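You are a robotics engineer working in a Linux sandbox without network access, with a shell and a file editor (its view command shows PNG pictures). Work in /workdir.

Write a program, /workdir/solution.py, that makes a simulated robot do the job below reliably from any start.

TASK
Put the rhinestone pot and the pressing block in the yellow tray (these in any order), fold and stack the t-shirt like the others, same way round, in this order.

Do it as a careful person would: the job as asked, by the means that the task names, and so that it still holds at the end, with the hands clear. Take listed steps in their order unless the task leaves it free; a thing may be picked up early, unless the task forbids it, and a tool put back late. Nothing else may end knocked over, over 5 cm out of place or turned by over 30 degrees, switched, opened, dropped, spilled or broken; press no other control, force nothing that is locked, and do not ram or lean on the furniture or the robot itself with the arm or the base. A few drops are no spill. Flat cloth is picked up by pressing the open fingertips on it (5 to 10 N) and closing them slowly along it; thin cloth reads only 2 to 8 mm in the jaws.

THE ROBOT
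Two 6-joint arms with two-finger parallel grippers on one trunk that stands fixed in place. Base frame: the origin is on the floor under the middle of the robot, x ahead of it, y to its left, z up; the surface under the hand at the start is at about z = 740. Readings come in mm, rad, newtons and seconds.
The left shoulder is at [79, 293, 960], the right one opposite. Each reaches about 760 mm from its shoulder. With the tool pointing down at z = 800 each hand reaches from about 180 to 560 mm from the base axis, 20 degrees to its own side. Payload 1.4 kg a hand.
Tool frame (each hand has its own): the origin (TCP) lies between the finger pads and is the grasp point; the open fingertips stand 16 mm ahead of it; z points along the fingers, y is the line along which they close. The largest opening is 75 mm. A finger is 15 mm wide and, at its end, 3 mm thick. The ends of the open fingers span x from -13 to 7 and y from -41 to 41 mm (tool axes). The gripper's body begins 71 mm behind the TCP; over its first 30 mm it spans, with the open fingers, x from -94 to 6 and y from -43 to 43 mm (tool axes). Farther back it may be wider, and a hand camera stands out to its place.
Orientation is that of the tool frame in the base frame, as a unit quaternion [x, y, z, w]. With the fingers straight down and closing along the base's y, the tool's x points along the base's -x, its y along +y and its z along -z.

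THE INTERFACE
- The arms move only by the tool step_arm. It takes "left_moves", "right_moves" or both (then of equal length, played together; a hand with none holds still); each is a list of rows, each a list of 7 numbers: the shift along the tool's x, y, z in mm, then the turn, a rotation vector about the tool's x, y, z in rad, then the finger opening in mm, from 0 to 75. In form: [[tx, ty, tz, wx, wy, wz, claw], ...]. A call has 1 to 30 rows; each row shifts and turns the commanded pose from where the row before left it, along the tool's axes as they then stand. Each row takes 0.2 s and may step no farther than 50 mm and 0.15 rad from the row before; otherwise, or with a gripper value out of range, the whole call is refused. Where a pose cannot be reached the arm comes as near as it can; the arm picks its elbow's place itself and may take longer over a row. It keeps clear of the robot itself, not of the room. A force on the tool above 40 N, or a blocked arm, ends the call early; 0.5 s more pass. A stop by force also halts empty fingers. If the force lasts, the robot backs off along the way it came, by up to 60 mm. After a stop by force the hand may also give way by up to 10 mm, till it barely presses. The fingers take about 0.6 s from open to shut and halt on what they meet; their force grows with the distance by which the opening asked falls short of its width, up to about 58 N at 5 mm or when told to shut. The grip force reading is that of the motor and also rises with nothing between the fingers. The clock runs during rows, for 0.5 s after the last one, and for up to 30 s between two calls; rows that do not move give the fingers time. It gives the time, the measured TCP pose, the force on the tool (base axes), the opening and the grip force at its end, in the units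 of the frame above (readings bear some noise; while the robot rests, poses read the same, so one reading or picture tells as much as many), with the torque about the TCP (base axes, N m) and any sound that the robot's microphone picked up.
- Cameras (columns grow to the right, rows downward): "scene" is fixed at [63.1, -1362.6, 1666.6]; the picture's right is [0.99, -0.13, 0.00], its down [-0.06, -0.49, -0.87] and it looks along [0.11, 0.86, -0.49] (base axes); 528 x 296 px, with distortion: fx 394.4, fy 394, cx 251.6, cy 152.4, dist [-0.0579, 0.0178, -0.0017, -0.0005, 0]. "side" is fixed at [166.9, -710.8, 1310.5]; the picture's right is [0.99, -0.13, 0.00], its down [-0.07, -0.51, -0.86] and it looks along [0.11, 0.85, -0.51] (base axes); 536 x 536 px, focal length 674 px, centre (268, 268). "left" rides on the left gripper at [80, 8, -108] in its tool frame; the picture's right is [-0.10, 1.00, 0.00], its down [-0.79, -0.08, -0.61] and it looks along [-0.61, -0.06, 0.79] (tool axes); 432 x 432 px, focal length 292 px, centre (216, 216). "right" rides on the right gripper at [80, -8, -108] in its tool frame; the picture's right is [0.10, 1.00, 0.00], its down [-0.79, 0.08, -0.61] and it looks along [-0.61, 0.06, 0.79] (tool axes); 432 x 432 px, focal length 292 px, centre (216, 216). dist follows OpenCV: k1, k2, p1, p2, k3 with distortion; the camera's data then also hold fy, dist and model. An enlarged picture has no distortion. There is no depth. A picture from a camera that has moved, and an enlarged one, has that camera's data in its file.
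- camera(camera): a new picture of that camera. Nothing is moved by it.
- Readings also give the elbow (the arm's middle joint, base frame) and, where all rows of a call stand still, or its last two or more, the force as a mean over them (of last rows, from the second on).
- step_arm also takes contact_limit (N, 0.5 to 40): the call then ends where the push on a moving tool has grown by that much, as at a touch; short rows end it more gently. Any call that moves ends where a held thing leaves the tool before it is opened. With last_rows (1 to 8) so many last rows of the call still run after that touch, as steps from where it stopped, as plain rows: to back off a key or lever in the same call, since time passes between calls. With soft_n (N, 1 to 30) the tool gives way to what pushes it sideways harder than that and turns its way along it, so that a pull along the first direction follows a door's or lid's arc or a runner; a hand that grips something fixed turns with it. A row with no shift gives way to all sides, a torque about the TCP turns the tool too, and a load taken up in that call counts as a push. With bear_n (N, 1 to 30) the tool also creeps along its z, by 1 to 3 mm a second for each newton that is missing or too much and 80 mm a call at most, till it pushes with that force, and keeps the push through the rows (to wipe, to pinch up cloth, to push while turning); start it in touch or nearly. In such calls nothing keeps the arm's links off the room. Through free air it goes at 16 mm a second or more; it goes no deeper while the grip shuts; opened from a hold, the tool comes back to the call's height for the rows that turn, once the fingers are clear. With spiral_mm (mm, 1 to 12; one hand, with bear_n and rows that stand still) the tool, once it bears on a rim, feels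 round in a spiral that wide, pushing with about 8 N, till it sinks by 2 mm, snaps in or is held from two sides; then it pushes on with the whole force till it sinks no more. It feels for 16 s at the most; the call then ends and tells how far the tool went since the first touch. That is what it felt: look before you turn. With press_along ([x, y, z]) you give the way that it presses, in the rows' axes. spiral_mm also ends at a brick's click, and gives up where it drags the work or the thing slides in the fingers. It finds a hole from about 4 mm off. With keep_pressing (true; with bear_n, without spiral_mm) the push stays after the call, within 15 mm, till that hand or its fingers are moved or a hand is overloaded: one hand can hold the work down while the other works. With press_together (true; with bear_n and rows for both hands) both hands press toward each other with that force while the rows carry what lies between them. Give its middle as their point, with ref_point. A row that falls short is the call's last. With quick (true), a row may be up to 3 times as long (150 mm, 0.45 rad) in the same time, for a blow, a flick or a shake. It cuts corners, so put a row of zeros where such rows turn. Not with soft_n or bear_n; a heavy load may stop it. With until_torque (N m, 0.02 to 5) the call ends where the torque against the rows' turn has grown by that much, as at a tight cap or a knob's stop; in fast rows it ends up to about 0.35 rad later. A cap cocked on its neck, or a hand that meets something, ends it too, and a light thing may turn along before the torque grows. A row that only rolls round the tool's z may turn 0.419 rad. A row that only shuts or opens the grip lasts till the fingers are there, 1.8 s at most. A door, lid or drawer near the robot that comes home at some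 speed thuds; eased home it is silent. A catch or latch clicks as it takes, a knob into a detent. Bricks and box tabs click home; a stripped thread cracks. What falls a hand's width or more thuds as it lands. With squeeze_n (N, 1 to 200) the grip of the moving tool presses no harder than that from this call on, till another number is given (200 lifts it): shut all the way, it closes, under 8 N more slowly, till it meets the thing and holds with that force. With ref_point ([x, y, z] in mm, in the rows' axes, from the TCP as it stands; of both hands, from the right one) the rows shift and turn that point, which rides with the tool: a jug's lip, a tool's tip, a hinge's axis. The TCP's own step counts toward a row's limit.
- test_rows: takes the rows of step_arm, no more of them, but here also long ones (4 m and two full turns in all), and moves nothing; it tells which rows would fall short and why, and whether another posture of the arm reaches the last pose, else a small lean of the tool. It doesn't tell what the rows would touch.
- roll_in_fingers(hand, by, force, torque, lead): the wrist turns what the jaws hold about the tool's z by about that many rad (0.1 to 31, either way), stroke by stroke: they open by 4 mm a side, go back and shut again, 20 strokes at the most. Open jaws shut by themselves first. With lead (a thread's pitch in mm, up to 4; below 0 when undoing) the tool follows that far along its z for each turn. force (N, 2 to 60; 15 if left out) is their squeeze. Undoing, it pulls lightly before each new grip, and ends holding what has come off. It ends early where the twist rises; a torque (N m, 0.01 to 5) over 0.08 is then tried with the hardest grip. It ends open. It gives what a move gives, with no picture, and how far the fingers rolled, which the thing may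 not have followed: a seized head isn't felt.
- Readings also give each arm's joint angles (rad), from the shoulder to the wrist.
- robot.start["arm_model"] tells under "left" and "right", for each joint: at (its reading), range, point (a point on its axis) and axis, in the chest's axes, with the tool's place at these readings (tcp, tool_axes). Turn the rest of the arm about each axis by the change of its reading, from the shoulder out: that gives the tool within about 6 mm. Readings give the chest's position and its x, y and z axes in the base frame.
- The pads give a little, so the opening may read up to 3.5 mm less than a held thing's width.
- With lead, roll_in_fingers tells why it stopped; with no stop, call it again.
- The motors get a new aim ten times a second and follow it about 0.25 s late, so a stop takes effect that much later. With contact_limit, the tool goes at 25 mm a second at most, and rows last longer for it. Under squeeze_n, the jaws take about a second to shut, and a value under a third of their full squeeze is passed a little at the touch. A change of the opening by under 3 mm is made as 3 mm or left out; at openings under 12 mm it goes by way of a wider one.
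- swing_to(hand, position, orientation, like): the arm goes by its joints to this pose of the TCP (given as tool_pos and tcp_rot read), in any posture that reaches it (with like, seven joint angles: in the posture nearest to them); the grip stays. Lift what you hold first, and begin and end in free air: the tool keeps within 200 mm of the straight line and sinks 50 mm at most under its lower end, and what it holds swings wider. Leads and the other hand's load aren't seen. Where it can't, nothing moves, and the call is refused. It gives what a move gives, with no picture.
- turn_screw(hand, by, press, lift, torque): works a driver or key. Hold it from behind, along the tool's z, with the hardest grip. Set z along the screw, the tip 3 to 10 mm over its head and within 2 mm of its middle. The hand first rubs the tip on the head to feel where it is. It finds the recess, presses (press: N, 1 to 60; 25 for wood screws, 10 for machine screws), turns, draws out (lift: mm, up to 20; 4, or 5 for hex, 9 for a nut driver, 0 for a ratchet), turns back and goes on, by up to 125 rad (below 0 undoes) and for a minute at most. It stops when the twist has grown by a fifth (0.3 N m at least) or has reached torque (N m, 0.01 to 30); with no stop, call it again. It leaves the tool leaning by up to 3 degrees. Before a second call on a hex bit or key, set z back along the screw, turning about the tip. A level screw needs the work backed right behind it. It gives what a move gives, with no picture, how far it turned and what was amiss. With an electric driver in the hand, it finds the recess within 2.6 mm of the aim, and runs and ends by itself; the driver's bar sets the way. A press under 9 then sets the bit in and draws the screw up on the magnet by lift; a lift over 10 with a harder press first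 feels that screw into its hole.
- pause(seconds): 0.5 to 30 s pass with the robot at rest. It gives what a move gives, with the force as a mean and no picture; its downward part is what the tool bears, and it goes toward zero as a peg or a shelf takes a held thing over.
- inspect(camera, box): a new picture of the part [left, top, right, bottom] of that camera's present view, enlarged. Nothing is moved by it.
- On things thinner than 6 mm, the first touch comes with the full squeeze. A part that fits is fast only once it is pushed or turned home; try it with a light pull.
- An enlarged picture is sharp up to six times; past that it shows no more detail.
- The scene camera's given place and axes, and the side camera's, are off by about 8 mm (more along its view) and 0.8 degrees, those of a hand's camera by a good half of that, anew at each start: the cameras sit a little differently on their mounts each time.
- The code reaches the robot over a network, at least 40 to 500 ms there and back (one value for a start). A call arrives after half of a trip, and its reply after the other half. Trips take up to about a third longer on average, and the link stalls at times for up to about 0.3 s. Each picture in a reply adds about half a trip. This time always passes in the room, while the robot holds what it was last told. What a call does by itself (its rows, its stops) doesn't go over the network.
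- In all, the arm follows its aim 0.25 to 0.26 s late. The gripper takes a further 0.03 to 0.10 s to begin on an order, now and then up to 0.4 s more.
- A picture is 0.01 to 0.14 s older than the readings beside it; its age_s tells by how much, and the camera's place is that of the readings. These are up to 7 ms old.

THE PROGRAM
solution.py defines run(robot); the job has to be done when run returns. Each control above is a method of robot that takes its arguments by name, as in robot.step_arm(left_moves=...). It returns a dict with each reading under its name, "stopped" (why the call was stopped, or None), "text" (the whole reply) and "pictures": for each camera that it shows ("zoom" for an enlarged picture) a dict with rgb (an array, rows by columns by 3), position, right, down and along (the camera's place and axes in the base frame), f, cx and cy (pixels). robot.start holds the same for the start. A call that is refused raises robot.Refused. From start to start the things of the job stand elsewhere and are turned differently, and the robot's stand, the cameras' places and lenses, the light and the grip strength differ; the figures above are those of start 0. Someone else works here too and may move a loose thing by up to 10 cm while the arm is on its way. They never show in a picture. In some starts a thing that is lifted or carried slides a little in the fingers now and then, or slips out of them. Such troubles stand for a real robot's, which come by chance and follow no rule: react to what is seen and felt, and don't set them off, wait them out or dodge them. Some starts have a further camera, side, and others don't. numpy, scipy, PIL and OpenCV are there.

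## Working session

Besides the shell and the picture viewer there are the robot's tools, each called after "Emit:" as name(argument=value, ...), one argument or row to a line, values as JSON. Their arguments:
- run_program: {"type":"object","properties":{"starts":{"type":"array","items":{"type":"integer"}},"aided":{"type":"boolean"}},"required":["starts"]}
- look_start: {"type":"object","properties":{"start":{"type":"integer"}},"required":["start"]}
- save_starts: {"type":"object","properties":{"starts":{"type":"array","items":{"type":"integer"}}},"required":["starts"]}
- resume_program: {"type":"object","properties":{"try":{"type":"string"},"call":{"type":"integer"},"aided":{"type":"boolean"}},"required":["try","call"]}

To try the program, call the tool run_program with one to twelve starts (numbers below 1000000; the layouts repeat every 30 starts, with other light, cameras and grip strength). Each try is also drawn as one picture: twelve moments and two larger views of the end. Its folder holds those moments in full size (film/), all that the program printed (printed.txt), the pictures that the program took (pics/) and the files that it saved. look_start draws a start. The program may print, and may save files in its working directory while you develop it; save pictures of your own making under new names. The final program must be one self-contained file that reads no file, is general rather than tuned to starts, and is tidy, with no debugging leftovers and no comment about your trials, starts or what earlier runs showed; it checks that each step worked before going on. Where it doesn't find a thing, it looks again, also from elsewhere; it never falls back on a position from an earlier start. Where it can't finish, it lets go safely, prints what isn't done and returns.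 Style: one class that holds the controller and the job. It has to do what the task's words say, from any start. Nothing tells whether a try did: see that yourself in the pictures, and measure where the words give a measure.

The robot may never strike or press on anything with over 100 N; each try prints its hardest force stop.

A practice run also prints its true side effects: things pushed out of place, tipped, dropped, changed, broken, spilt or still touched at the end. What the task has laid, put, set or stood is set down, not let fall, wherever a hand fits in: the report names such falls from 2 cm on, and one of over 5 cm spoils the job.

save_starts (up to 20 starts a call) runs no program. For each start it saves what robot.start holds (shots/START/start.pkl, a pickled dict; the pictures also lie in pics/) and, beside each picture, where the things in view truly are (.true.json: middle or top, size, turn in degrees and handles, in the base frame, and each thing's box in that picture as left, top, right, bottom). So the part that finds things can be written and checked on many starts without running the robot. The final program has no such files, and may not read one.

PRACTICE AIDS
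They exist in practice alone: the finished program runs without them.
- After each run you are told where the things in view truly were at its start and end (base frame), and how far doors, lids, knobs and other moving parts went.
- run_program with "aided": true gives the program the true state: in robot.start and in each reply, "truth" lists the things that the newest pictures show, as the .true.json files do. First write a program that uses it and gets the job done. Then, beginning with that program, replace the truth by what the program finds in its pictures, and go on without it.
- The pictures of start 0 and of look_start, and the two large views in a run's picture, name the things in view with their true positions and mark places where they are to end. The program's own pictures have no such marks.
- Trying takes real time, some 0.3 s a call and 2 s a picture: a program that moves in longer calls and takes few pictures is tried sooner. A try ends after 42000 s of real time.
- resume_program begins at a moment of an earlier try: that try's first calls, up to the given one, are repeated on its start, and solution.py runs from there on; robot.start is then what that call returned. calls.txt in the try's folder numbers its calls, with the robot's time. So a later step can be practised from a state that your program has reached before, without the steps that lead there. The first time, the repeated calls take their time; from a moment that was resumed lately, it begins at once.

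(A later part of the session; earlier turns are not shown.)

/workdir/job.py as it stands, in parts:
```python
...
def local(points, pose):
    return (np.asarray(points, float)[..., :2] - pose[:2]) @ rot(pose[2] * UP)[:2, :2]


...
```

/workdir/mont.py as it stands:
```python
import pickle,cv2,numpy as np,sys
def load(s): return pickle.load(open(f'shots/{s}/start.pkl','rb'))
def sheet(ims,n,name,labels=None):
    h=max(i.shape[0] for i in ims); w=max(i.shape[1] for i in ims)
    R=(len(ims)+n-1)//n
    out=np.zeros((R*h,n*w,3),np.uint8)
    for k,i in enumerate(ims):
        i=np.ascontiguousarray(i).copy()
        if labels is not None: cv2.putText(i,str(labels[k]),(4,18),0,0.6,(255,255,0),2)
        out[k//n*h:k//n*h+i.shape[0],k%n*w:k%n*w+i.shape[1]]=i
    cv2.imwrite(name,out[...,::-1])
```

Emit:
run_program(
  starts=[0,2,3,4,6,9,12,14,16,19,21,26],
  aided=true,
)

```text
start 0: the program ran to its end; ended at 537 s after 232 calls; force stops 1, the hardest at 43 N; side effects: tee pile was pushed out of place; picture: runs/018_start0/film.png
truly, at the start (base frame, mm): rhinestone pot middle [247.0, 198.0, 756.0], turned -102.0 degrees; yellow tray top [487.0, 168.0, 744.0], turned -90.0 degrees; pressing block middle [283.0, 103.0, 753.0], turned 147.0 degrees; teal t-shirt middle [443.0, -170.0, 742.0], its own corners (two of the hem, then the upper outer ends) [[212.0, -337.0, 742.0], [212.0, -4.0, 742.0], [558.0, 82.0, 743.0], [558.0, -422.0, 743.0]], the middle of its top edge [646.0, -170.0, 742.0], 100% lying open; yellow tray middle [487.0, 168.0, 752.0], turned -90.0 degrees
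truly, at the end (base frame, mm): rhinestone pot middle [529.0, 168.0, 760.0], turned -162.0 degrees; yellow tray top [487.0, 168.0, 744.0], turned -90.0 degrees; pressing block middle [462.0, 168.0, 757.0], turned -179.0 degrees; teal t-shirt middle [359.0, -608.0, 797.0], its own corners (two of the hem, then the upper outer ends) [[416.0, -567.0, 783.0], [397.0, -681.0, 784.0], [430.0, -584.0, 794.0], [398.0, -642.0, 782.0]], the middle of its top edge [488.0, -636.0, 775.0], 29% lying open; folded teal t-shirt middle [369.0, -604.0, 771.0], turned -93.0 degrees; folded teal t-shirt middle [378.0, -607.0, 750.0], turned -93.0 degrees; yellow tray middle [487.0, 168.0, 752.0], turned -90.0 degrees
Not done: folding and stacking the t-shirt (the pile is not back in its place).

start 2: the program ran to its end; ended at 463 s after 214 calls; force stops 0; side effects: none; picture: runs/018_start2/film.png
truly, at the start (base frame, mm): rhinestone pot middle [457.0, 309.0, 756.0], turned -174.0 degrees; yellow tray top [587.0, 218.0, 744.0], turned -90.0 degrees; pressing block middle [384.0, 151.0, 753.0], turned 147.0 degrees; teal t-shirt middle [543.0, -120.0, 742.0], its own corners (two of the hem, then the upper outer ends) [[312.0, -287.0, 742.0], [312.0, 46.0, 742.0], [658.0, 132.0, 743.0], [658.0, -372.0, 743.0]], the middle of its top edge [746.0, -120.0, 742.0], 100% lying open; yellow tray middle [587.0, 218.0, 752.0], turned -90.0 degrees
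truly, at the end (base frame, mm): rhinestone pot middle [633.0, 229.0, 760.0], turned -173.0 degrees; yellow tray top [587.0, 218.0, 744.0], turned -90.0 degrees; pressing block middle [562.0, 217.0, 757.0], turned 179.0 degrees; teal t-shirt middle [475.0, -524.0, 796.0], its own corners (two of the hem, then the upper outer ends) [[565.0, -445.0, 783.0], [518.0, -571.0, 787.0], [539.0, -526.0, 786.0], [531.0, -533.0, 782.0]], the middle of its top edge [607.0, -536.0, 777.0], 32% lying open; folded teal t-shirt middle [488.0, -522.0, 771.0], turned -96.0 degrees; folded teal t-shirt middle [498.0, -529.0, 750.0], turned -97.0 degrees; yellow tray middle [587.0, 218.0, 752.0], turned -90.0 degrees

start 3: the program ran to its end; ended at 486 s after 223 calls; force stops 0; side effects: none; picture: runs/018_start3/film.png
truly, at the start (base frame, mm): rhinestone pot middle [350.0, 287.0, 756.0], turned -122.0 degrees; yellow tray top [487.0, 318.0, 744.0], turned -90.0 degrees; pressing block middle [293.0, 425.0, 753.0], turned -49.0 degrees; teal t-shirt middle [443.0, -20.0, 742.0], its own corners (two of the hem, then the upper outer ends) [[212.0, -187.0, 742.0], [212.0, 146.0, 742.0], [558.0, 232.0, 743.0], [558.0, -272.0, 743.0]], the middle of its top edge [646.0, -20.0, 742.0], 100% lying open; yellow tray middle [487.0, 318.0, 752.0], turned -90.0 degrees
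truly, at the end (base frame, mm): rhinestone pot middle [529.0, 320.0, 760.0], turned -120.0 degrees; yellow tray top [487.0, 318.0, 744.0], turned -90.0 degrees; pressing block middle [453.0, 323.0, 757.0], turned 1.0 degrees; teal t-shirt middle [490.0, -410.0, 796.0], its own corners (two of the hem, then the upper outer ends) [[565.0, -316.0, 786.0], [559.0, -473.0, 786.0], [568.0, -386.0, 791.0], [549.0, -446.0, 793.0]], the middle of its top edge [614.0, -415.0, 783.0], 31% lying open; yellow tray middle [487.0, 318.0, 752.0], turned -90.0 degrees; folded teal t-shirt middle [511.0, -407.0, 771.0], turned -90.0 degrees; folded teal t-shirt middle [521.0, -409.0, 750.0], turned -92.0 degrees

start 4: the program ran to its end; ended at 517 s after 221 calls; force stops 0; side effects: none; picture: runs/018_start4/film.png
truly, at the start (base frame, mm): rhinestone pot middle [345.0, 410.0, 756.0], turned 151.0 degrees; yellow tray top [487.0, 318.0, 744.0], turned -90.0 degrees; pressing block middle [311.0, 236.0, 753.0], turned -24.0 degrees; teal t-shirt middle [443.0, -20.0, 742.0], its own corners (two of the hem, then the upper outer ends) [[212.0, -187.0, 742.0], [212.0, 146.0, 742.0], [558.0, 232.0, 743.0], [558.0, -272.0, 743.0]], the middle of its top edge [646.0, -20.0, 742.0], 100% lying open; yellow tray middle [487.0, 318.0, 752.0], turned -90.0 degrees
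truly, at the end (base frame, mm): rhinestone pot middle [536.0, 322.0, 760.0], turned 151.0 degrees; yellow tray top [487.0, 318.0, 744.0], turned -90.0 degrees; pressing block middle [457.0, 321.0, 757.0], turned 0.0 degrees; teal t-shirt middle [390.0, -423.0, 796.0], its own corners (two of the hem, then the upper outer ends) [[467.0, -347.0, 786.0], [469.0, -484.0, 783.0], [451.0, -390.0, 798.0], [439.0, -450.0, 785.0]], the middle of its top edge [509.0, -419.0, 783.0], 27% lying open; folded teal t-shirt middle [425.0, -423.0, 771.0], turned -84.0 degrees; folded teal t-shirt middle [437.0, -418.0, 750.0], turned -84.0 degrees; yellow tray middle [487.0, 318.0, 752.0], turned -90.0 degrees

start 6: the program ran to its end; ended at 439 s after 217 calls; force stops 0; side effects: none; picture: runs/018_start6/film.png
truly, at the start (base frame, mm): rhinestone pot middle [507.0, 419.0, 756.0], turned -152.0 degrees; yellow tray top [587.0, 268.0, 744.0], turned -90.0 degrees; pressing block middle [425.0, 195.0, 753.0], turned -82.0 degrees; teal t-shirt middle [543.0, -70.0, 742.0], its own corners (two of the hem, then the upper outer ends) [[312.0, -237.0, 742.0], [312.0, 96.0, 742.0], [658.0, 182.0, 743.0], [658.0, -322.0, 743.0]], the middle of its top edge [746.0, -70.0, 742.0], 100% lying open; yellow tray middle [587.0, 268.0, 752.0], turned -90.0 degrees
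truly, at the end (base frame, mm): rhinestone pot middle [633.0, 270.0, 760.0], turned -151.0 degrees; yellow tray top [587.0, 268.0, 744.0], turned -90.0 degrees; pressing block middle [555.0, 268.0, 757.0], turned 0.0 degrees; teal t-shirt middle [466.0, -483.0, 793.0], its own corners (two of the hem, then the upper outer ends) [[408.0, -377.0, 742.0], [576.0, -451.0, 791.0], [503.0, -419.0, 786.0], [515.0, -470.0, 790.0]], the middle of its top edge [564.0, -404.0, 783.0], 32% lying open; folded teal t-shirt middle [485.0, -457.0, 771.0], turned -43.0 degrees; folded teal t-shirt middle [486.0, -454.0, 750.0], turned -43.0 degrees; yellow tray middle [587.0, 268.0, 752.0], turned -90.0 degrees
Not done: folding and stacking the t-shirt (the pile is not back in its place).

start 9: the program ran to its end; ended at 513 s after 228 calls; force stops 0; side effects: none; picture: runs/018_start9/film.png
truly, at the start (base frame, mm): rhinestone pot middle [311.0, 150.0, 756.0], turned -5.0 degrees; yellow tray top [537.0, 218.0, 744.0], turned -90.0 degrees; pressing block middle [297.0, 248.0, 753.0], turned -101.0 degrees; teal t-shirt middle [493.0, -120.0, 742.0], its own corners (two of the hem, then the upper outer ends) [[262.0, -287.0, 742.0], [262.0, 46.0, 742.0], [608.0, 132.0, 743.0], [608.0, -372.0, 743.0]], the middle of its top edge [696.0, -120.0, 742.0], 100% lying open; yellow tray middle [537.0, 218.0, 752.0], turned -90.0 degrees
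truly, at the end (base frame, mm): rhinestone pot middle [588.0, 221.0, 760.0], turned -3.0 degrees; yellow tray top [537.0, 218.0, 744.0], turned -90.0 degrees; pressing block middle [508.0, 220.0, 757.0], turned 178.0 degrees; teal t-shirt middle [369.0, -499.0, 796.0], its own corners (two of the hem, then the upper outer ends) [[439.0, -428.0, 784.0], [463.0, -555.0, 787.0], [438.0, -488.0, 789.0], [412.0, -531.0, 795.0]], the middle of its top edge [486.0, -508.0, 783.0], 30% lying open; folded teal t-shirt middle [384.0, -486.0, 771.0], turned -85.0 degrees; folded teal t-shirt middle [395.0, -483.0, 750.0], turned -85.0 degrees; yellow tray middle [537.0, 218.0, 752.0], turned -90.0 degrees

start 12: the program ran to its end; ended at 449 s after 216 calls; force stops 0; side effects: none; picture: runs/018_start12/film.png
truly, at the start (base frame, mm): rhinestone pot middle [432.0, 197.0, 756.0], turned 164.0 degrees; yellow tray top [587.0, 168.0, 744.0], turned -90.0 degrees; pressing block middle [398.0, 93.0, 753.0], turned 53.0 degrees; teal t-shirt middle [543.0, -170.0, 742.0], its own corners (two of the hem, then the upper outer ends) [[312.0, -337.0, 742.0], [312.0, -4.0, 742.0], [658.0, 82.0, 743.0], [658.0, -422.0, 743.0]], the middle of its top edge [746.0, -170.0, 742.0], 100% lying open; yellow tray middle [587.0, 168.0, 752.0], turned -90.0 degrees
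truly, at the end (base frame, mm): rhinestone pot middle [629.0, 171.0, 760.0], turned 163.0 degrees; yellow tray top [587.0, 168.0, 744.0], turned -90.0 degrees; pressing block middle [554.0, 163.0, 757.0], turned -1.0 degrees; teal t-shirt middle [428.0, -514.0, 797.0], its own corners (two of the hem, then the upper outer ends) [[500.0, -443.0, 783.0], [493.0, -564.0, 788.0], [490.0, -469.0, 792.0], [468.0, -541.0, 794.0]], the middle of its top edge [558.0, -559.0, 782.0], 29% lying open; folded teal t-shirt middle [446.0, -507.0, 771.0], turned -87.0 degrees; folded teal t-shirt middle [457.0, -506.0, 750.0], turned -87.0 degrees; yellow tray middle [587.0, 168.0, 752.0], turned -90.0 degrees

start 14: the program ran to its end; ended at 438 s after 217 calls; force stops 1, the hardest at 40 N; side effects: none; picture: runs/018_start14/film.png
truly, at the start (base frame, mm): rhinestone pot middle [304.0, 172.0, 756.0], turned -69.0 degrees; yellow tray top [537.0, 218.0, 744.0], turned -90.0 degrees; pressing block middle [410.0, 109.0, 753.0], turned -154.0 degrees; teal t-shirt middle [493.0, -120.0, 742.0], its own corners (two of the hem, then the upper outer ends) [[262.0, -287.0, 742.0], [262.0, 46.0, 742.0], [608.0, 132.0, 743.0], [608.0, -372.0, 743.0]], the middle of its top edge [696.0, -120.0, 742.0], 100% lying open; yellow tray middle [537.0, 218.0, 752.0], turned -90.0 degrees; folded teal t-shirt middle [446.0, -502.0, 771.0], turned -72.0 degrees
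truly, at the end (base frame, mm): rhinestone pot middle [578.0, 216.0, 760.0], turned -39.0 degrees; yellow tray top [537.0, 218.0, 744.0], turned -90.0 degrees; pressing block middle [504.0, 216.0, 757.0], turned 180.0 degrees; teal t-shirt middle [406.0, -532.0, 796.0], its own corners (two of the hem, then the upper outer ends) [[407.0, -430.0, 742.0], [451.0, -564.0, 783.0], [467.0, -485.0, 792.0], [448.0, -541.0, 783.0]], the middle of its top edge [546.0, -517.0, 783.0], 33% lying open; folded teal t-shirt middle [430.0, -522.0, 771.0], turned -74.0 degrees; folded teal t-shirt middle [438.0, -517.0, 750.0], turned -74.0 degrees; yellow tray middle [537.0, 218.0, 752.0], turned -90.0 degrees

start 16: the program ran to its end; ended at 524 s after 219 calls; force stops 0; side effects: none; picture: runs/018_start16/film.png
truly, at the start (base frame, mm): rhinestone pot middle [349.0, 362.0, 756.0], turned 116.0 degrees; yellow tray top [587.0, 268.0, 744.0], turned -90.0 degrees; pressing block middle [416.0, 182.0, 753.0], turned -94.0 degrees; teal t-shirt middle [543.0, -70.0, 742.0], its own corners (two of the hem, then the upper outer ends) [[312.0, -237.0, 742.0], [312.0, 96.0, 742.0], [658.0, 182.0, 743.0], [658.0, -322.0, 743.0]], the middle of its top edge [746.0, -70.0, 742.0], 100% lying open; yellow tray middle [587.0, 268.0, 752.0], turned -90.0 degrees
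truly, at the end (base frame, mm): rhinestone pot middle [626.0, 272.0, 760.0], turned 117.0 degrees; yellow tray top [587.0, 268.0, 744.0], turned -90.0 degrees; pressing block middle [555.0, 266.0, 757.0], turned 180.0 degrees; teal t-shirt middle [499.0, -475.0, 794.0], its own corners (two of the hem, then the upper outer ends) [[592.0, -382.0, 747.0], [574.0, -550.0, 785.0], [582.0, -475.0, 792.0], [543.0, -524.0, 799.0]], the middle of its top edge [610.0, -513.0, 784.0], 31% lying open; folded teal t-shirt middle [510.0, -469.0, 771.0], turned -103.0 degrees; folded teal t-shirt middle [520.0, -475.0, 750.0], turned -104.0 degrees; yellow tray middle [587.0, 268.0, 752.0], turned -90.0 degrees

start 19: the program ran to its end; ended at 473 s after 229 calls; force stops 0; side effects: none; picture: runs/018_start19/film.png
truly, at the start (base frame, mm): rhinestone pot middle [405.0, 402.0, 756.0], turned -50.0 degrees; yellow tray top [487.0, 268.0, 744.0], turned -90.0 degrees; pressing block middle [323.0, 227.0, 753.0], turned -8.0 degrees; teal t-shirt middle [443.0, -70.0, 742.0], its own corners (two of the hem, then the upper outer ends) [[212.0, -237.0, 742.0], [212.0, 96.0, 742.0], [558.0, 182.0, 743.0], [558.0, -322.0, 743.0]], the middle of its top edge [646.0, -70.0, 742.0], 100% lying open; yellow tray middle [487.0, 268.0, 752.0], turned -90.0 degrees
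truly, at the end (base frame, mm): rhinestone pot middle [534.0, 273.0, 760.0], turned -47.0 degrees; yellow tray top [487.0, 268.0, 744.0], turned -90.0 degrees; pressing block middle [460.0, 270.0, 757.0], turned 1.0 degrees; teal t-shirt middle [476.0, -467.0, 794.0], its own corners (two of the hem, then the upper outer ends) [[547.0, -373.0, 786.0], [562.0, -525.0, 786.0], [545.0, -425.0, 792.0], [535.0, -491.0, 786.0]], the middle of its top edge [599.0, -457.0, 783.0], 31% lying open; folded teal t-shirt middle [491.0, -455.0, 771.0], turned -80.0 degrees; yellow tray middle [487.0, 268.0, 752.0], turned -90.0 degrees; folded teal t-shirt middle [501.0, -449.0, 750.0], turned -81.0 degrees

start 21: the program ran to its end; ended at 475 s after 228 calls; force stops 0; side effects: none; picture: runs/018_start21/film.png
truly, at the start (base frame, mm): rhinestone pot middle [279.0, 60.0, 756.0], turned 24.0 degrees; yellow tray top [487.0, 168.0, 744.0], turned -90.0 degrees; pressing block middle [267.0, 159.0, 753.0], turned 69.0 degrees; teal t-shirt middle [443.0, -170.0, 742.0], its own corners (two of the hem, then the upper outer ends) [[212.0, -337.0, 742.0], [212.0, -4.0, 742.0], [558.0, 82.0, 743.0], [558.0, -422.0, 743.0]], the middle of its top edge [646.0, -170.0, 742.0], 100% lying open; yellow tray middle [487.0, 168.0, 752.0], turned -90.0 degrees
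truly, at the end (base frame, mm): rhinestone pot middle [533.0, 167.0, 760.0], turned 83.0 degrees; yellow tray top [487.0, 168.0, 744.0], turned -90.0 degrees; pressing block middle [455.0, 164.0, 757.0], turned -1.0 degrees; teal t-shirt middle [467.0, -532.0, 798.0], its own corners (two of the hem, then the upper outer ends) [[528.0, -476.0, 785.0], [553.0, -596.0, 786.0], [543.0, -491.0, 792.0], [524.0, -569.0, 793.0]], the middle of its top edge [589.0, -551.0, 783.0], 29% lying open; folded teal t-shirt middle [483.0, -527.0, 771.0], turned -87.0 degrees; folded teal t-shirt middle [495.0, -525.0, 750.0], turned -87.0 degrees; yellow tray middle [487.0, 168.0, 752.0], turned -90.0 degrees

start 26: the program ran to its end; ended at 433 s after 215 calls; force stops 0; side effects: none; picture: runs/018_start26/film.png
truly, at the start (base frame, mm): rhinestone pot middle [394.0, 427.0, 756.0], turned 132.0 degrees; yellow tray top [537.0, 318.0, 744.0], turned -90.0 degrees; pressing block middle [300.0, 198.0, 753.0], turned -113.0 degrees; teal t-shirt middle [493.0, -20.0, 742.0], its own corners (two of the hem, then the upper outer ends) [[262.0, -187.0, 742.0], [262.0, 146.0, 742.0], [608.0, 232.0, 743.0], [608.0, -272.0, 743.0]], the middle of its top edge [696.0, -20.0, 742.0], 100% lying open; yellow tray middle [537.0, 318.0, 752.0], turned -90.0 degrees
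truly, at the end (base frame, mm): rhinestone pot middle [587.0, 322.0, 760.0], turned 132.0 degrees; yellow tray top [537.0, 318.0, 744.0], turned -90.0 degrees; pressing block middle [507.0, 322.0, 757.0], turned 179.0 degrees; teal t-shirt middle [394.0, -437.0, 795.0], its own corners (two of the hem, then the upper outer ends) [[426.0, -350.0, 786.0], [476.0, -482.0, 783.0], [445.0, -383.0, 792.0], [437.0, -432.0, 787.0]], the middle of its top edge [520.0, -402.0, 783.0], 31% lying open; folded teal t-shirt middle [419.0, -418.0, 771.0], turned -69.0 degrees; folded teal t-shirt middle [429.0, -416.0, 750.0], turned -70.0 degrees; yellow tray middle [537.0, 318.0, 752.0], turned -90.0 degrees
```

```bash
cd /workdir && python st.py 018 260 6 'scan:-1,pack:0,stack:0' 2>&1 | tail -3; grep -E "TROUBLE|MISSED|REFOLD|FAULT|pile at|beyond|off middle" runs/018_*/log.txt | sed 's/runs.018_//; s/.log.txt: *//' | cut -c1-200
```

```text
start0off middle [21. -1.]
start0pile at [ 347. -250.] -5.0 home [ 420. -586.] 30.0
start0TROUBLE ['stops so far: 1, the hardest at 43 N', 'stopped in row 26 (right hand): the force on the tool passed its limit at 43 N (the readings are from after the stop); the commanded pose is now
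start0pile at [ 372. -614.] -7.0 home [ 420. -586.] 30.0
start12TROUBLE ['stopped in row 2 (right hand): the held thing left the tool; the commanded pose is now the measured one']
start12off middle [21. -0.]
start12pile at [ 458. -258.] 1.0 home [ 473. -520.] -4.0
start12pile at [ 464. -515.] 2.0 home [ 473. -520.] -4.0
start12beyond [-5.  5. 16.]
start14off middle [20. -2.]
start14pile at [ 382. -224.] -2.0 home [ 467. -508.] 19.0
start14TROUBLE ['stops so far: 1, the hardest at 40 N', 'stopped in row 23 (right hand): the force on the tool passed its limit at 40 N (the readings are from after the stop); the commanded pose is no
start14pile at [ 439. -534.] 20.0 home [ 467. -508.] 19.0
start14beyond [-2. 12. 20.]
start16off middle [20.  0.]
start16pile at [ 513. -226.] 16.0 home [ 521. -480.] -6.0
start16pile at [ 520. -487.] -16.0 home [ 521. -480.] -6.0
start16beyond [-5.  8. 12.]
start19off middle [24. -2.]
start19pile at [ 444. -221.] 9.0 home [ 490. -459.] 13.0
start19pile at [ 487. -455.] 11.0 home [ 490. -459.] 13.0
start19beyond [-5.  3.  8.]
start2TROUBLE ['stopped in row 2 (right hand): the held thing left the tool; the commanded pose is now the measured one']
start2off middle [22. -1.]
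start2pile at [ 482. -227.] 6.0 home [ 490. -533.] -6.0
start2pile at [ 482. -532.] -9.0 home [ 490. -533.] -6.0
start2beyond [-3.  7. 11.]
start21off middle [21. -2.]
start21pile at [ 472. -265.] -0.0 home [ 485. -541.] -2.0
start21pile at [ 481. -534.] 3.0 home [ 485. -541.] -2.0
start21beyond [-6.  1.  9.]
start26off middle [22. -1.]
start26pile at [ 354. -216.] 5.0 home [ 408. -434.] 10.0
start26pile at [ 413. -430.] 23.0 home [ 408. -434.] 10.0
start26beyond [-3.  9. 18.]
start3off middle [22. -3.]
start3pile at [ 494. -212.] 14.0 home [ 522. -400.] -4.0
start3pile at [ 529. -388.] 2.0 home [ 522. -400.] -4.0
start3beyond [-5. 12. 20.]
start4off middle [22.  1.]
start4pile at [ 392. -220.] 1.0 home [ 409. -433.] -7.0
start4pile at [ 399. -424.] 5.0 home [ 409. -433.] -7.0
start4beyond [-7. -2.  2.]
start6TROUBLE ['stopped in row 2 (right hand): the held thing left the tool; the commanded pose is now the measured one']
start6off middle [21. -1.]
start6pile at [ 397. -244.] -1.0 home [ 469. -458.] 25.0
start6pile at [ 478. -477.] 53.0 home [ 469. -458.] 25.0
start9TROUBLE ["left hand out of reach, approached as far as the arm can: row 2 (row 2: the arm would meet the robot's body; short by 11.0 mm and 0.017 rad)"]
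start9TROUBLE ["left hand out of reach, approached as far as the arm can: row 1 (row 1: the arm would meet the robot's body; short by 21.0 mm and 0.052 rad)"]
start9TROUBLE ["left hand out of reach, approached as far as the arm can: row 1 (row 1: the arm would meet the robot's body; short by 21.0 mm and 0.052 rad)"]
start9TROUBLE ["left hand out of reach, approached as far as the arm can: row 1 (row 1: the arm would meet the robot's body; short by 12.0 mm and 0.035 rad)"]
start9TROUBLE ["left hand out of reach, approached as far as the arm can: row 1 (row 1: the arm would meet the robot's body; short by 11.0 mm and 0.017 rad)"]
start9off middle [20. -2.]
start9pile at [ 379. -228.] 3.0 home [ 407. -481.] 5.0
start9pile at [ 397. -479.] 6.0 home [ 407. -481.] 5.0
start9beyond [-4.  5. 13.]
```

View /workdir/v.png

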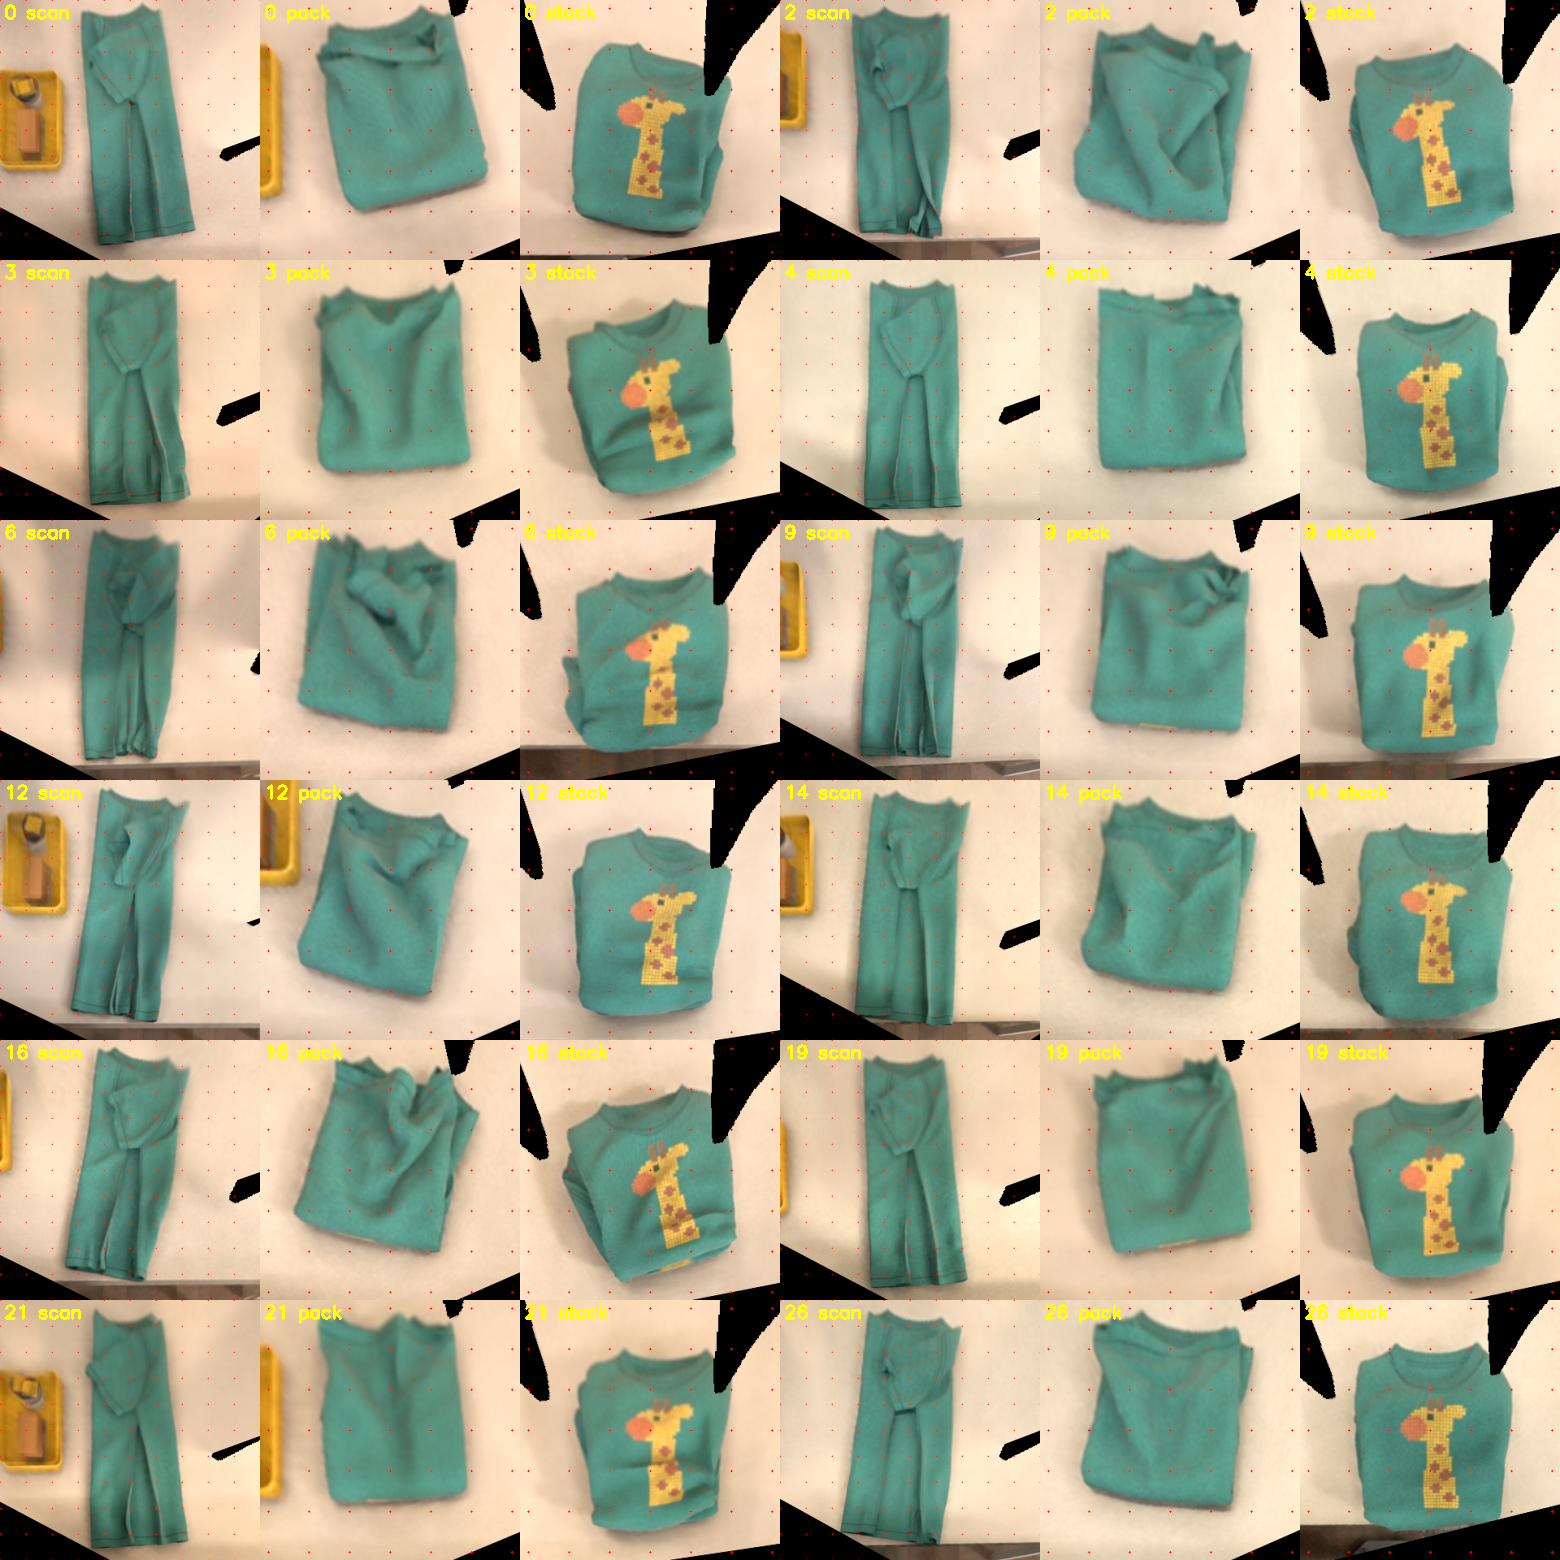

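```bash
cd /workdir && for s in 2 6 12; do echo == $s; grep -B7 -A9 "left the tool" runs/018_start$s/log.txt | cut -c1-130 | sed 's/^\[[0-9]*s /[/'; done; for s in 0 14 6; do echo == $s;  awk '/pile at/{f=1} f' runs/018_start$s/log.txt | cut -c1-130 | sed 's/^\[[0-9]*s /[/' | head -14; done
```

```text
== 2
[c274.3] park r p[ 259 -450  944] err[-1  0 -1] ypr[-1 -1  0] F[ 1.5 -1.2  0.4] w74.7 g0.0
[c279.6] pinch l p[306  52 810] err[-2  4 -0] ypr[-90   0 -30] F[ 1.1 -0.2  0.7] w39.4 g0.0
[c279.6] pinch r p[307 -71 810] err[ 0 -2 -0] ypr[89  0 30] F[-0.5 -0.4  0.8] w39.8 g0.0
[c281.2] pinch l p[304  52 756] err[-4  4 -1] ypr[-91  -1 -29] F[ 0.3 -0.3  1.1] w39.4 g0.0
[c281.2] pinch r p[304 -71 755] err[-3 -2 -2] ypr[89  0 30] F[-0.3  0.4  0.4] w39.8 g0.1
[c283.0] pinch l p[302  54 747] err[-6  6 -0] ypr[-91  -1 -29] F[-1.4  1   9 ] w39.4 g0.0
[c283.0] pinch r p[300 -74 746] err[-7 -5 -1] ypr[89 -1 29] F[-1.3 -2.8 11.7] w39.6 g0.0
   TROUBLE ['stopped in row 2 (right hand): the held thing left the tool; the commanded pose is now the measured one']
[c286.8] pinch l p[308  50 748] err[-1  2  1] ypr[-91   0 -30] F[-1.1  1.4  2.8] w13.3 g0.0
[c286.8] pinch r p[304 -74 747] err[-3 -5  0] ypr[89  0 29] F[-0.7 -0.8  2.4] w13.7 g0.1
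[c288.2] pinch l p[307  52 760] err[-1  2 -2] ypr[-91   0 -30] F[-0.8 -0.2 -1.9] w1.5 g56.8
[c288.2] pinch r p[305 -73 761] err[ 1  1 -1] ypr[89  0 29] F[ 0.3 -0.8 -0.2] w1.9 g55.8
[c289.4] carry l p[342  47 816] err[10 -5  2] ypr[-91   2 -31] F[ 0.4 -0.7  0.2] w1.5 g56.4
[c289.4] carry r p[337 -69 813] err[ 7  4 -1] ypr[89  2 31] F[ 0.4  0.6 -0.8] w1.9 g56.2
[c291.8] carry l p[259  54 912] err[ 1  1 -2] ypr[-91  -1 -30] F[-0.4  0.5 -1.3] w1.5 g56.0
[c291.8] carry r p[257 -72 912] err[ 1 -0 -2] ypr[89  1 30] F[ 0.2 -0.8 -0.8] w1.9 g56.4
[c293.7] carry l p[404  48 911] err[ 4 -2  2] ypr[-90   1 -30] F[-0.6  0.2 -0.1] w1.5 g55.6
== 6
[c268.3] park r p[ 259 -449  945] err[-1  1 -0] ypr[-1 -1  0] F[ 0.5 -0.9  1.1] w75.0 g0.0
[c273.2] pinch l p[325  53 810] err[-4  4  0] ypr[-92  -2 -29] F[ 0.3 -0.4  0 ] w40.0 g0.0
[c273.2] pinch r p[321 -73 810] err[-2 -5  0] ypr[87  1 29] F[0.1 0.1 0.8] w40.0 g0.1
[c274.8] pinch l p[325  50 759] err[-4  2  2] ypr[-93  -2 -30] F[-0.1 -0.7  1.1] w40.0 g0.0
[c274.8] pinch r p[321 -71 756] err[-3 -3 -1] ypr[87  1 29] F[-0.4 -1.3  1.2] w40.0 g0.1
[c276.5] pinch l p[324  51 749] err[-5  3  2] ypr[-93  -2 -30] F[-0.8  1.2  9.3] w39.9 g0.1
[c276.5] pinch r p[317 -73 748] err[-6 -6  1] ypr[87  0 29] F[-1.9 -3.3 15.9] w39.8 g0.1
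   TROUBLE ['stopped in row 2 (right hand): the held thing left the tool; the commanded pose is now the measured one']
[c280.2] pinch l p[331  47 750] err[ 1 -1  3] ypr[-93  -1 -31] F[-0.4  0.6  3.4] w12.9 g0.1
[c280.2] pinch r p[322 -74 748] err[-2 -6  1] ypr[87  2 29] F[-0.6 -0.6  1.3] w11.8 g0.3
[c281.5] pinch l p[333  46 761] err[ 2 -1 -3] ypr[-93  -1 -31] F[-0.3  0.5 -1 ] w2.9 g50.9
[c281.5] pinch r p[322 -75 761] err[-0 -2 -1] ypr[87  2 29] F[-0.9  1.1 -1.4] w1.6 g51.0
[c282.6] carry l p[365  45 815] err[11 -5  1] ypr[-92   1 -31] F[1.2 0.5 0.2] w2.9 g51.0
[c282.6] carry r p[356 -66 814] err[8 5 0] ypr[87  4 31] F[0.1 0.3 0.2] w1.6 g51.7
[c285.0] carry l p[262  54 913] err[ 2 -1 -1] ypr[-93  -1 -30] F[ 1.3 -0.8  0.2] w2.9 g50.6
[c285.0] carry r p[255 -70 911] err[ 1 -2 -3] ypr[87  2 30] F[-0.4 -1.2 -1.4] w1.6 g51.0
[c286.8] carry l p[404  47 909] err[ 1 -1 -0] ypr[-92   0 -30] F[-0.5  0.6 -0.5] w2.9 g50.6
== 12
[c268.4] park r p[ 258 -446  946] err[-2  4  1] ypr[-1 -1  0] F[ 1.1 -1.1  0.3] w74.7 g0.0
[c273.7] pinch l p[338  84 808] err[-4  4 -2] ypr[-96  -5 -29] F[ 0.4 -0.4  0.2] w40.0 g0.0
[c273.7] pinch r p[325 -47 810] err[-2 -6  0] ypr[82  4 29] F[-0.3  0.3  1.1] w39.8 g0.1
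[c275.2] pinch l p[340  82 756] err[-3  2 -1] ypr[-97  -5 -30] F[0.3 0  1.4] w40.0 g0.1
[c275.2] pinch r p[326 -44 757] err[-1 -3 -0] ypr[83  4 29] F[0.2 0.1 0.7] w39.8 g0.1
[c276.9] pinch l p[335  84 746] err[-8  4 -1] ypr[-97  -5 -29] F[-2   1   8.7] w39.9 g0.1
[c276.9] pinch r p[320 -49 744] err[-8 -8 -3] ypr[83  3 28] F[-1.5 -2.5 11.7] w39.4 g0.2
   TROUBLE ['stopped in row 2 (right hand): the held thing left the tool; the commanded pose is now the measured one']
[c281.6] pinch l p[344  79 747] err[ 1 -1 -0] ypr[-97  -4 -30] F[1  1.2 1.6] w10.9 g0.6
[c281.6] pinch r p[324 -48 745] err[-3 -7 -2] ypr[83  4 28] F[0  0  1.7] w14.2 g0.5
[c282.9] pinch l p[346  79 758] err[ 3 -1 -2] ypr[-97  -4 -30] F[-0.4 -0.3 -1.3] w3.8 g21.6
[c282.9] pinch r p[323 -50 756] err[-1 -1 -2] ypr[82  3 28] F[-0.5 -0.3 -0.7] w1.6 g55.8
[c284.2] carry l p[372  76 812] err[ 6 -5 -2] ypr[-98  -3 -30] F[-0.6  0.2 -0.1] w3.8 g21.5
[c284.2] carry r p[352 -44 813] err[ 3  4 -1] ypr[83  5 30] F[-0.2  0.3 -0.4] w1.6 g56.0
[c286.7] carry l p[267  93 913] err[ 3 -1 -1] ypr[-97  -4 -30] F[ 1.4 -0.2  0.8] w3.8 g21.3
[c286.7] carry r p[248 -37 910] err[ 0 -2 -4] ypr[83  4 30] F[ 0.1 -0.3 -1.8] w1.6 g56.5
[c288.5] carry l p[411  72 910] err[ 3 -4  1] ypr[-97  -3 -30] F[-1.4  1.3 -0.9] w3.8 g20.9
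== 0
   pile at [ 347. -250.] -5.0 home [ 420. -586.] 30.0
   shove 35.0 -26
[c509.9] shove r p[ 332 -116  870] err[-2 -3 -0] ypr[83 -1 -5] F[-0.9 -1.5 -0.1] w75.0 g0.1
[c512.1] shove r p[ 330 -115  756] err[-3 -2  2] ypr[85 -1 -6] F[0  0.5 0.8] w75.0 g0.1
[c513.8] shove r p[ 331 -122  743] err[-2  1 -1] ypr[84 -1 -5] F[-0.8  0.4  1.6] w75.0 g0.0
[c515.2] shove r p[ 333 -132  742] err[ 2 13 -2] ypr[84  0 -3] F[0.9 3.9 3.2] w75.0 g0.1
   TROUBLE ['stops so far: 1, the hardest at 43 N', 'stopped in row 26 (right hand): the force on the tool passed its limit at 43 
[c522.4] shove r p[ 314 -395  743] err[-33 114  -1] ypr[104  -4   1] F[0.2 0.1 4.6] w75.0 g0.1
[c524.9] shove r p[ 344 -504  750] err[-3  5 -0] ypr[ 90   0 -15] F[-1.1  2   0.8] w75.0 g0.1
[c527.4] shove r p[ 327 -478  751] err[-4  3 -1] ypr[ 93   0 -15] F[ 0.5  0  -2 ] w75.0 g0.0
[c529.2] shove r p[ 336 -474  881] err[8 2 1] ypr[ 94   3 -16] F[-0.1  0.1 -0.5] w75.0 g0.0
[c533.7] peek r p[ 308 -543 1020] err[-0  5  1] ypr[-20   8  -3] F[-1.2  1.3 -1.1] w75.0 g0.0
   match stack [ 370. -615.] -5.0 0.56
   TRUTH [359.0, -608.0, 797.0] neck [488.0, -636.0, 775.0] top 825.0 open 0.29
== 14
   pile at [ 382. -224.] -2.0 home [ 467. -508.] 19.0
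   shove 36.0 -31
[c413.8] shove r p[354 -90 871] err[-1 -1  1] ypr[88  0 -5] F[-0.6 -0.3  0.2] w74.7 g0.1
[c415.6] shove r p[351 -93 756] err[-4 -5  2] ypr[89 -1 -6] F[ 0.6  0.5 -0.2] w74.7 g0.1
[c417.1] shove r p[354 -99 744] err[-1 -0  0] ypr[89  0 -5] F[0  0.7 0.6] w74.7 g0.0
[c418.3] shove r p[ 355 -111  743] err[ 1  9 -1] ypr[88  0 -4] F[1.4 2.3 0.9] w74.7 g0.0
   TROUBLE ['stops so far: 1, the hardest at 40 N', 'stopped in row 23 (right hand): the force on the tool passed its limit at 40 
[c424.8] shove r p[ 379 -424  743] err[-4 16 -1] ypr[108   2  -9] F[-0.7  0  -0.1] w74.5 g0.1
[c426.4] shove r p[ 380 -436  746] err[-3  4 -4] ypr[106   3 -11] F[ 0   0.2 -1.2] w74.7 g0.1
[c427.9] shove r p[ 360 -414  750] err[-4 -0 -2] ypr[108   3 -10] F[ 1  -1.2 -0.7] w74.7 g0.1
[c429.6] shove r p[ 370 -410  883] err[ 9 -1  3] ypr[109   6 -11] F[ 0  -0.6 -0.2] w74.7 g0.1
[c436.4] peek r p[ 292 -465 1034] err[2 0 0] ypr[-14  16  -4] F[ 0.2  0.4 -0.8] w74.7 g0.1
   match stack [ 445. -530.] 15.0 0.54
   TRUTH [406.0, -532.0, 796.0] neck [546.0, -517.0, 783.0] top 821.0 open 0.33
== 6
   pile at [ 397. -244.] -1.0 home [ 469. -458.] 25.0
   shove 39.0 -43
[c417.6] shove r p[ 353 -111  871] err[-2 -2  1] ypr[89  0 -5] F[-1  -1.2 -1 ] w74.7 g0.1
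[c419.5] shove r p[ 351 -113  757] err[-4 -4  3] ypr[89 -1 -6] F[0.3 0.1 1 ] w74.7 g0.0
[c421.0] shove r p[ 353 -119  746] err[-2 -1  2] ypr[89  0 -5] F[0  1.6 2.9] w74.5 g0.1
[c422.3] shove r p[ 356 -127  746] err[ 1 13  2] ypr[89  1 -3] F[0.4 4.4 3.4] w74.7 g0.3
[c426.7] shove r p[ 365 -395  743] err[-6  9 -1] ypr[110   3 -10] F[-1   1.2  0.7] w74.7 g0.0
[c428.6] shove r p[ 365 -401  746] err[-6  2 -4] ypr[110   3 -12] F[ 0.5  0.7 -1.2] w74.7 g0.2
[c430.4] shove r p[ 345 -379  749] err[-6 -1 -3] ypr[113   3 -11] F[ 1.1  0.6 -1.2] w74.7 g0.0
[c432.1] shove r p[ 354 -376  881] err[ 7 -2  1] ypr[114   7 -10] F[-0.7 -0.4  0.2] w74.7 g0.0
[c436.6] peek r p[ 352 -436 1019] err[-1  0  0] ypr[-11   8  -1] F[-1.5  1  -1.2] w74.7 g0.0
   match stack [ 475. -470.] 45.0 0.55
   TRUTH [466.0, -483.0, 793.0] neck [564.0, -404.0, 783.0] top 820.0 open 0.32
   TRUTH pile [([485.0, -457.0], 47.0), ([486.0, -454.0], 47.0)]
```

```bash
cd /workdir && cat > ev.py <<'E'
import pickle,glob,sys,numpy as np
from job import *
np.set_printoptions(suppress=True,linewidth=200)
run=int(sys.argv[1])
def L(d): return [pickle.load(open(f,'rb'))['truth'] for f in sorted(glob.glob(d+'/v*.pkl'))]
for d in sorted(glob.glob(f'runs/{run:03d}_*'),key=lambda d:int(d.split('start')[1].split('_')[0])):
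    Ts=L(d); out=d.split('start')[1]; last=None; offs=[]
    for T in Ts:
        P=sorted([t for t in T if t['name'].startswith('folded')],key=lambda t:-t['centre'][2]); S=[t for t in T if t['name']=='teal t-shirt']
        if len(P)==2:
            pose=np.r_[P[0]['centre'][:2],rad(P[0]['yaw']+90)]; o=tuple(local(P[1]['centre'],pose).round().astype(int).tolist())
            if not offs or offs[-1]!=o: offs.append(o)
            if S and S[0]['centre'][2]>770 and (last is None or '-l' in sys.argv): last=(S[0],pose)
    if last:
        s,pose=last; f=lambda p:' '.join(f"{a:.0f}" for a in [*local(p,pose),p[2]-782])
        out+=f" ctr({f(s['centre'])}) neck({f(s['neck'])}) top{s['top_z']-782:.0f} op{s['lies_open']} C "+'|'.join(f(c) for c in s['corners'])+' hem '+'|'.join(f(c) for c in s['own_corners'][:2])
    print(out,offs if '-o' in sys.argv else '')
E
python ev.py 018 -o; python ev.py 017 -o | cut -c1-250
```

```text
0 ctr(-9 -5 16) neck(120 -26 -6) top44 op0.29 C -97 80 9|-102 -83 15|118 -80 -19|125 66 -2 hem 44 40 1|32 -76 3 [(8, -10), (9, -5), (9, -3)]
2 ctr(-14 -3 15) neck(119 2 -1) top37 op0.32 C 115 83 1|-109 82 12|-114 -84 25|100 -96 -13 hem 68 85 2|36 -43 6 [(11, -14), (13, 4), (11, -6)]
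3 ctr(-22 -2 14) neck(101 -6 1) top38 op0.31 C 91 89 10|-115 82 3|-113 -82 24|84 -113 -5 hem 51 92 4|48 -64 4 [(10, -13), (12, 4), (10, -2)]
4 ctr(-35 3 14) neck(81 -7 1) top39 op0.27 C -122 90 16|-127 -75 34|75 -85 9|81 90 2 hem 50 70 4|37 -66 1 [(11, -14), (12, 1), (12, 4)]
6 ctr(-31 -4 13) neck(92 -21 1) top40 op0.32 C 74 87 8|-124 80 32|-111 -86 31|90 -102 0 hem 9 118 -24|66 -62 9 [(10, -9), (10, 2), (3, 1)]
9 ctr(-17 -12 14) neck(97 -31 1) top35 op0.3 C -113 80 12|-120 -86 20|89 -112 4|92 78 9 hem 60 52 3|71 -77 5 [(11, -7), (11, 1), (11, 2)]
12 ctr(-18 -5 16) neck(110 -55 1) top43 op0.29 C -101 86 11|-111 -73 28|94 -106 -20|110 65 2 hem 57 62 1|45 -58 6 [(10, -11), (11, 4), (11, 0)]
14 ctr(-25 -3 15) neck(112 -29 1) top39 op0.32 C -118 79 -2|-121 -78 23|100 -97 -10|113 73 5 hem 7 93 -37|9 -47 1 [(12, -4), (11, 1), (9, 3)]
16 ctr(-10 -9 12) neck(106 -21 1) top34 op0.31 C 92 89 8|-116 74 12|-107 -83 24|95 -109 -2 hem 62 105 -32|80 -66 4 [(11, -14), (13, 1), (11, -4)]
19 ctr(-16 -8 12) neck(105 -20 1) top38 op0.31 C 97 82 7|-115 68 15|-115 -86 17|88 -107 -8 hem 70 72 4|59 -80 4 [(13, -2), (11, 1), (11, 4)]
21 ctr(-18 -4 16) neck(100 -31 1) top38 op0.28 C 97 70 4|-111 83 18|-107 -68 24|86 -110 0 hem 47 47 4|64 -73 4 [(11, -10), (12, 4), (12, 1)]
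26 ctr(-30 -9 14) neck(100 -21 1) top36 op0.31 C 90 79 7|-114 81 28|-128 -85 16|91 -100 -8 hem 31 60 4|31 -82 1 [(13, -3), (13, 0), (12, 0), (10, -2)]
0 ctr(12 -2 7) neck(59 -25 16) top40 op0.36 C -68 86 12|-94 -81 16|126 -131 -28|133 92 -22 hem 95 92 -40|120 -112 -38 [(8, -10), (9, -7), (11, 4)]
1 ctr(-7 -7 13) neck(121 -22 -12) top40 op0.31 C 120 79 -4|-105 77 7|-109 -78 18|133 -77 -18 hem 45 62 1|42 -58 1 [(10, -9), (12, 4), (8, -2)]
2 ctr(125 -42 4) neck(129 -9 -40) top75 op0.21 C 70 84 6|15 -95 8|202 -112 -39|191 26 -5 hem 89 79 1|67 -94 -1 [(11, -14), (13, 4), (11, -14)]
3 ctr(-29 -1 16) neck(22 36 34) top41 op0.3 C 90 94 7|-112 81 25|-112 -93 13|120 -81 17 hem 116 59 -3|114 -84 7 [(10, -13), (11, 4), (9, -1)]
5 ctr(-5 -11 15) neck(120 -11 -6) top42 op0.28 C 121 70 0|-102 75 21|-101 -83 11|97 -98 -14 hem 65 37 4|47 -80 4 [(10, -11), (11, 1), (12, -12)]
6 [(10, -9)]
7 ctr(-17 -6 15) neck(102 -8 1) top37 op0.29 C 98 82 8|-105 86 14|-114 -77 25|83 -106 -4 hem 79 36 7|47 -84 5 [(11, -7), (10, 1), (13, 4)]
10 ctr(-9 -3 13) neck(40 -16 13) top39 op0.29 C -91 73 11|-102 -76 10|95 -115 1|119 104 -6 hem 72 108 -36|85 -52 1 [(14, -5), (10, 1), (12, -4), (14, 1), (15, 0)]
13 ctr(97 4 25) neck(119 11 -40) top105 op0.16 C 157 81 7|33 70 3|45 -78 8|137 -90 -10 hem 94 73 3|66 -52 1 [(10, -12), (11, 4), (8, -5)]
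16 ctr(-2 -10 12) neck(118 3 -3) top33 op0.31 C 107 82 5|-104 78 17|-102 -86 17|104 -117 -6 hem 78 51 6|77 -89 4 [(11, -14), (11, 3), (10, -8)]
19 ctr(-8 -1 11) neck(45 -26 11) top35 op0.29 C 142 85 -34|-91 84 14|-96 -83 27|91 -84 9 hem 145 48 -23|76 -13 1 [(13, -2), (10, 0), (11, 0), (10, 5), (10, -1)]
20 ctr(-25 -2 15) neck(25 -4 11) top42 op0.28 C -107 81 29|-95 -89 28|97 -81 8|115 79 -7 hem 126 49 -14|118 -17 7 [(11, -7), (9, -9), (8, 5), (7, 4)]
```

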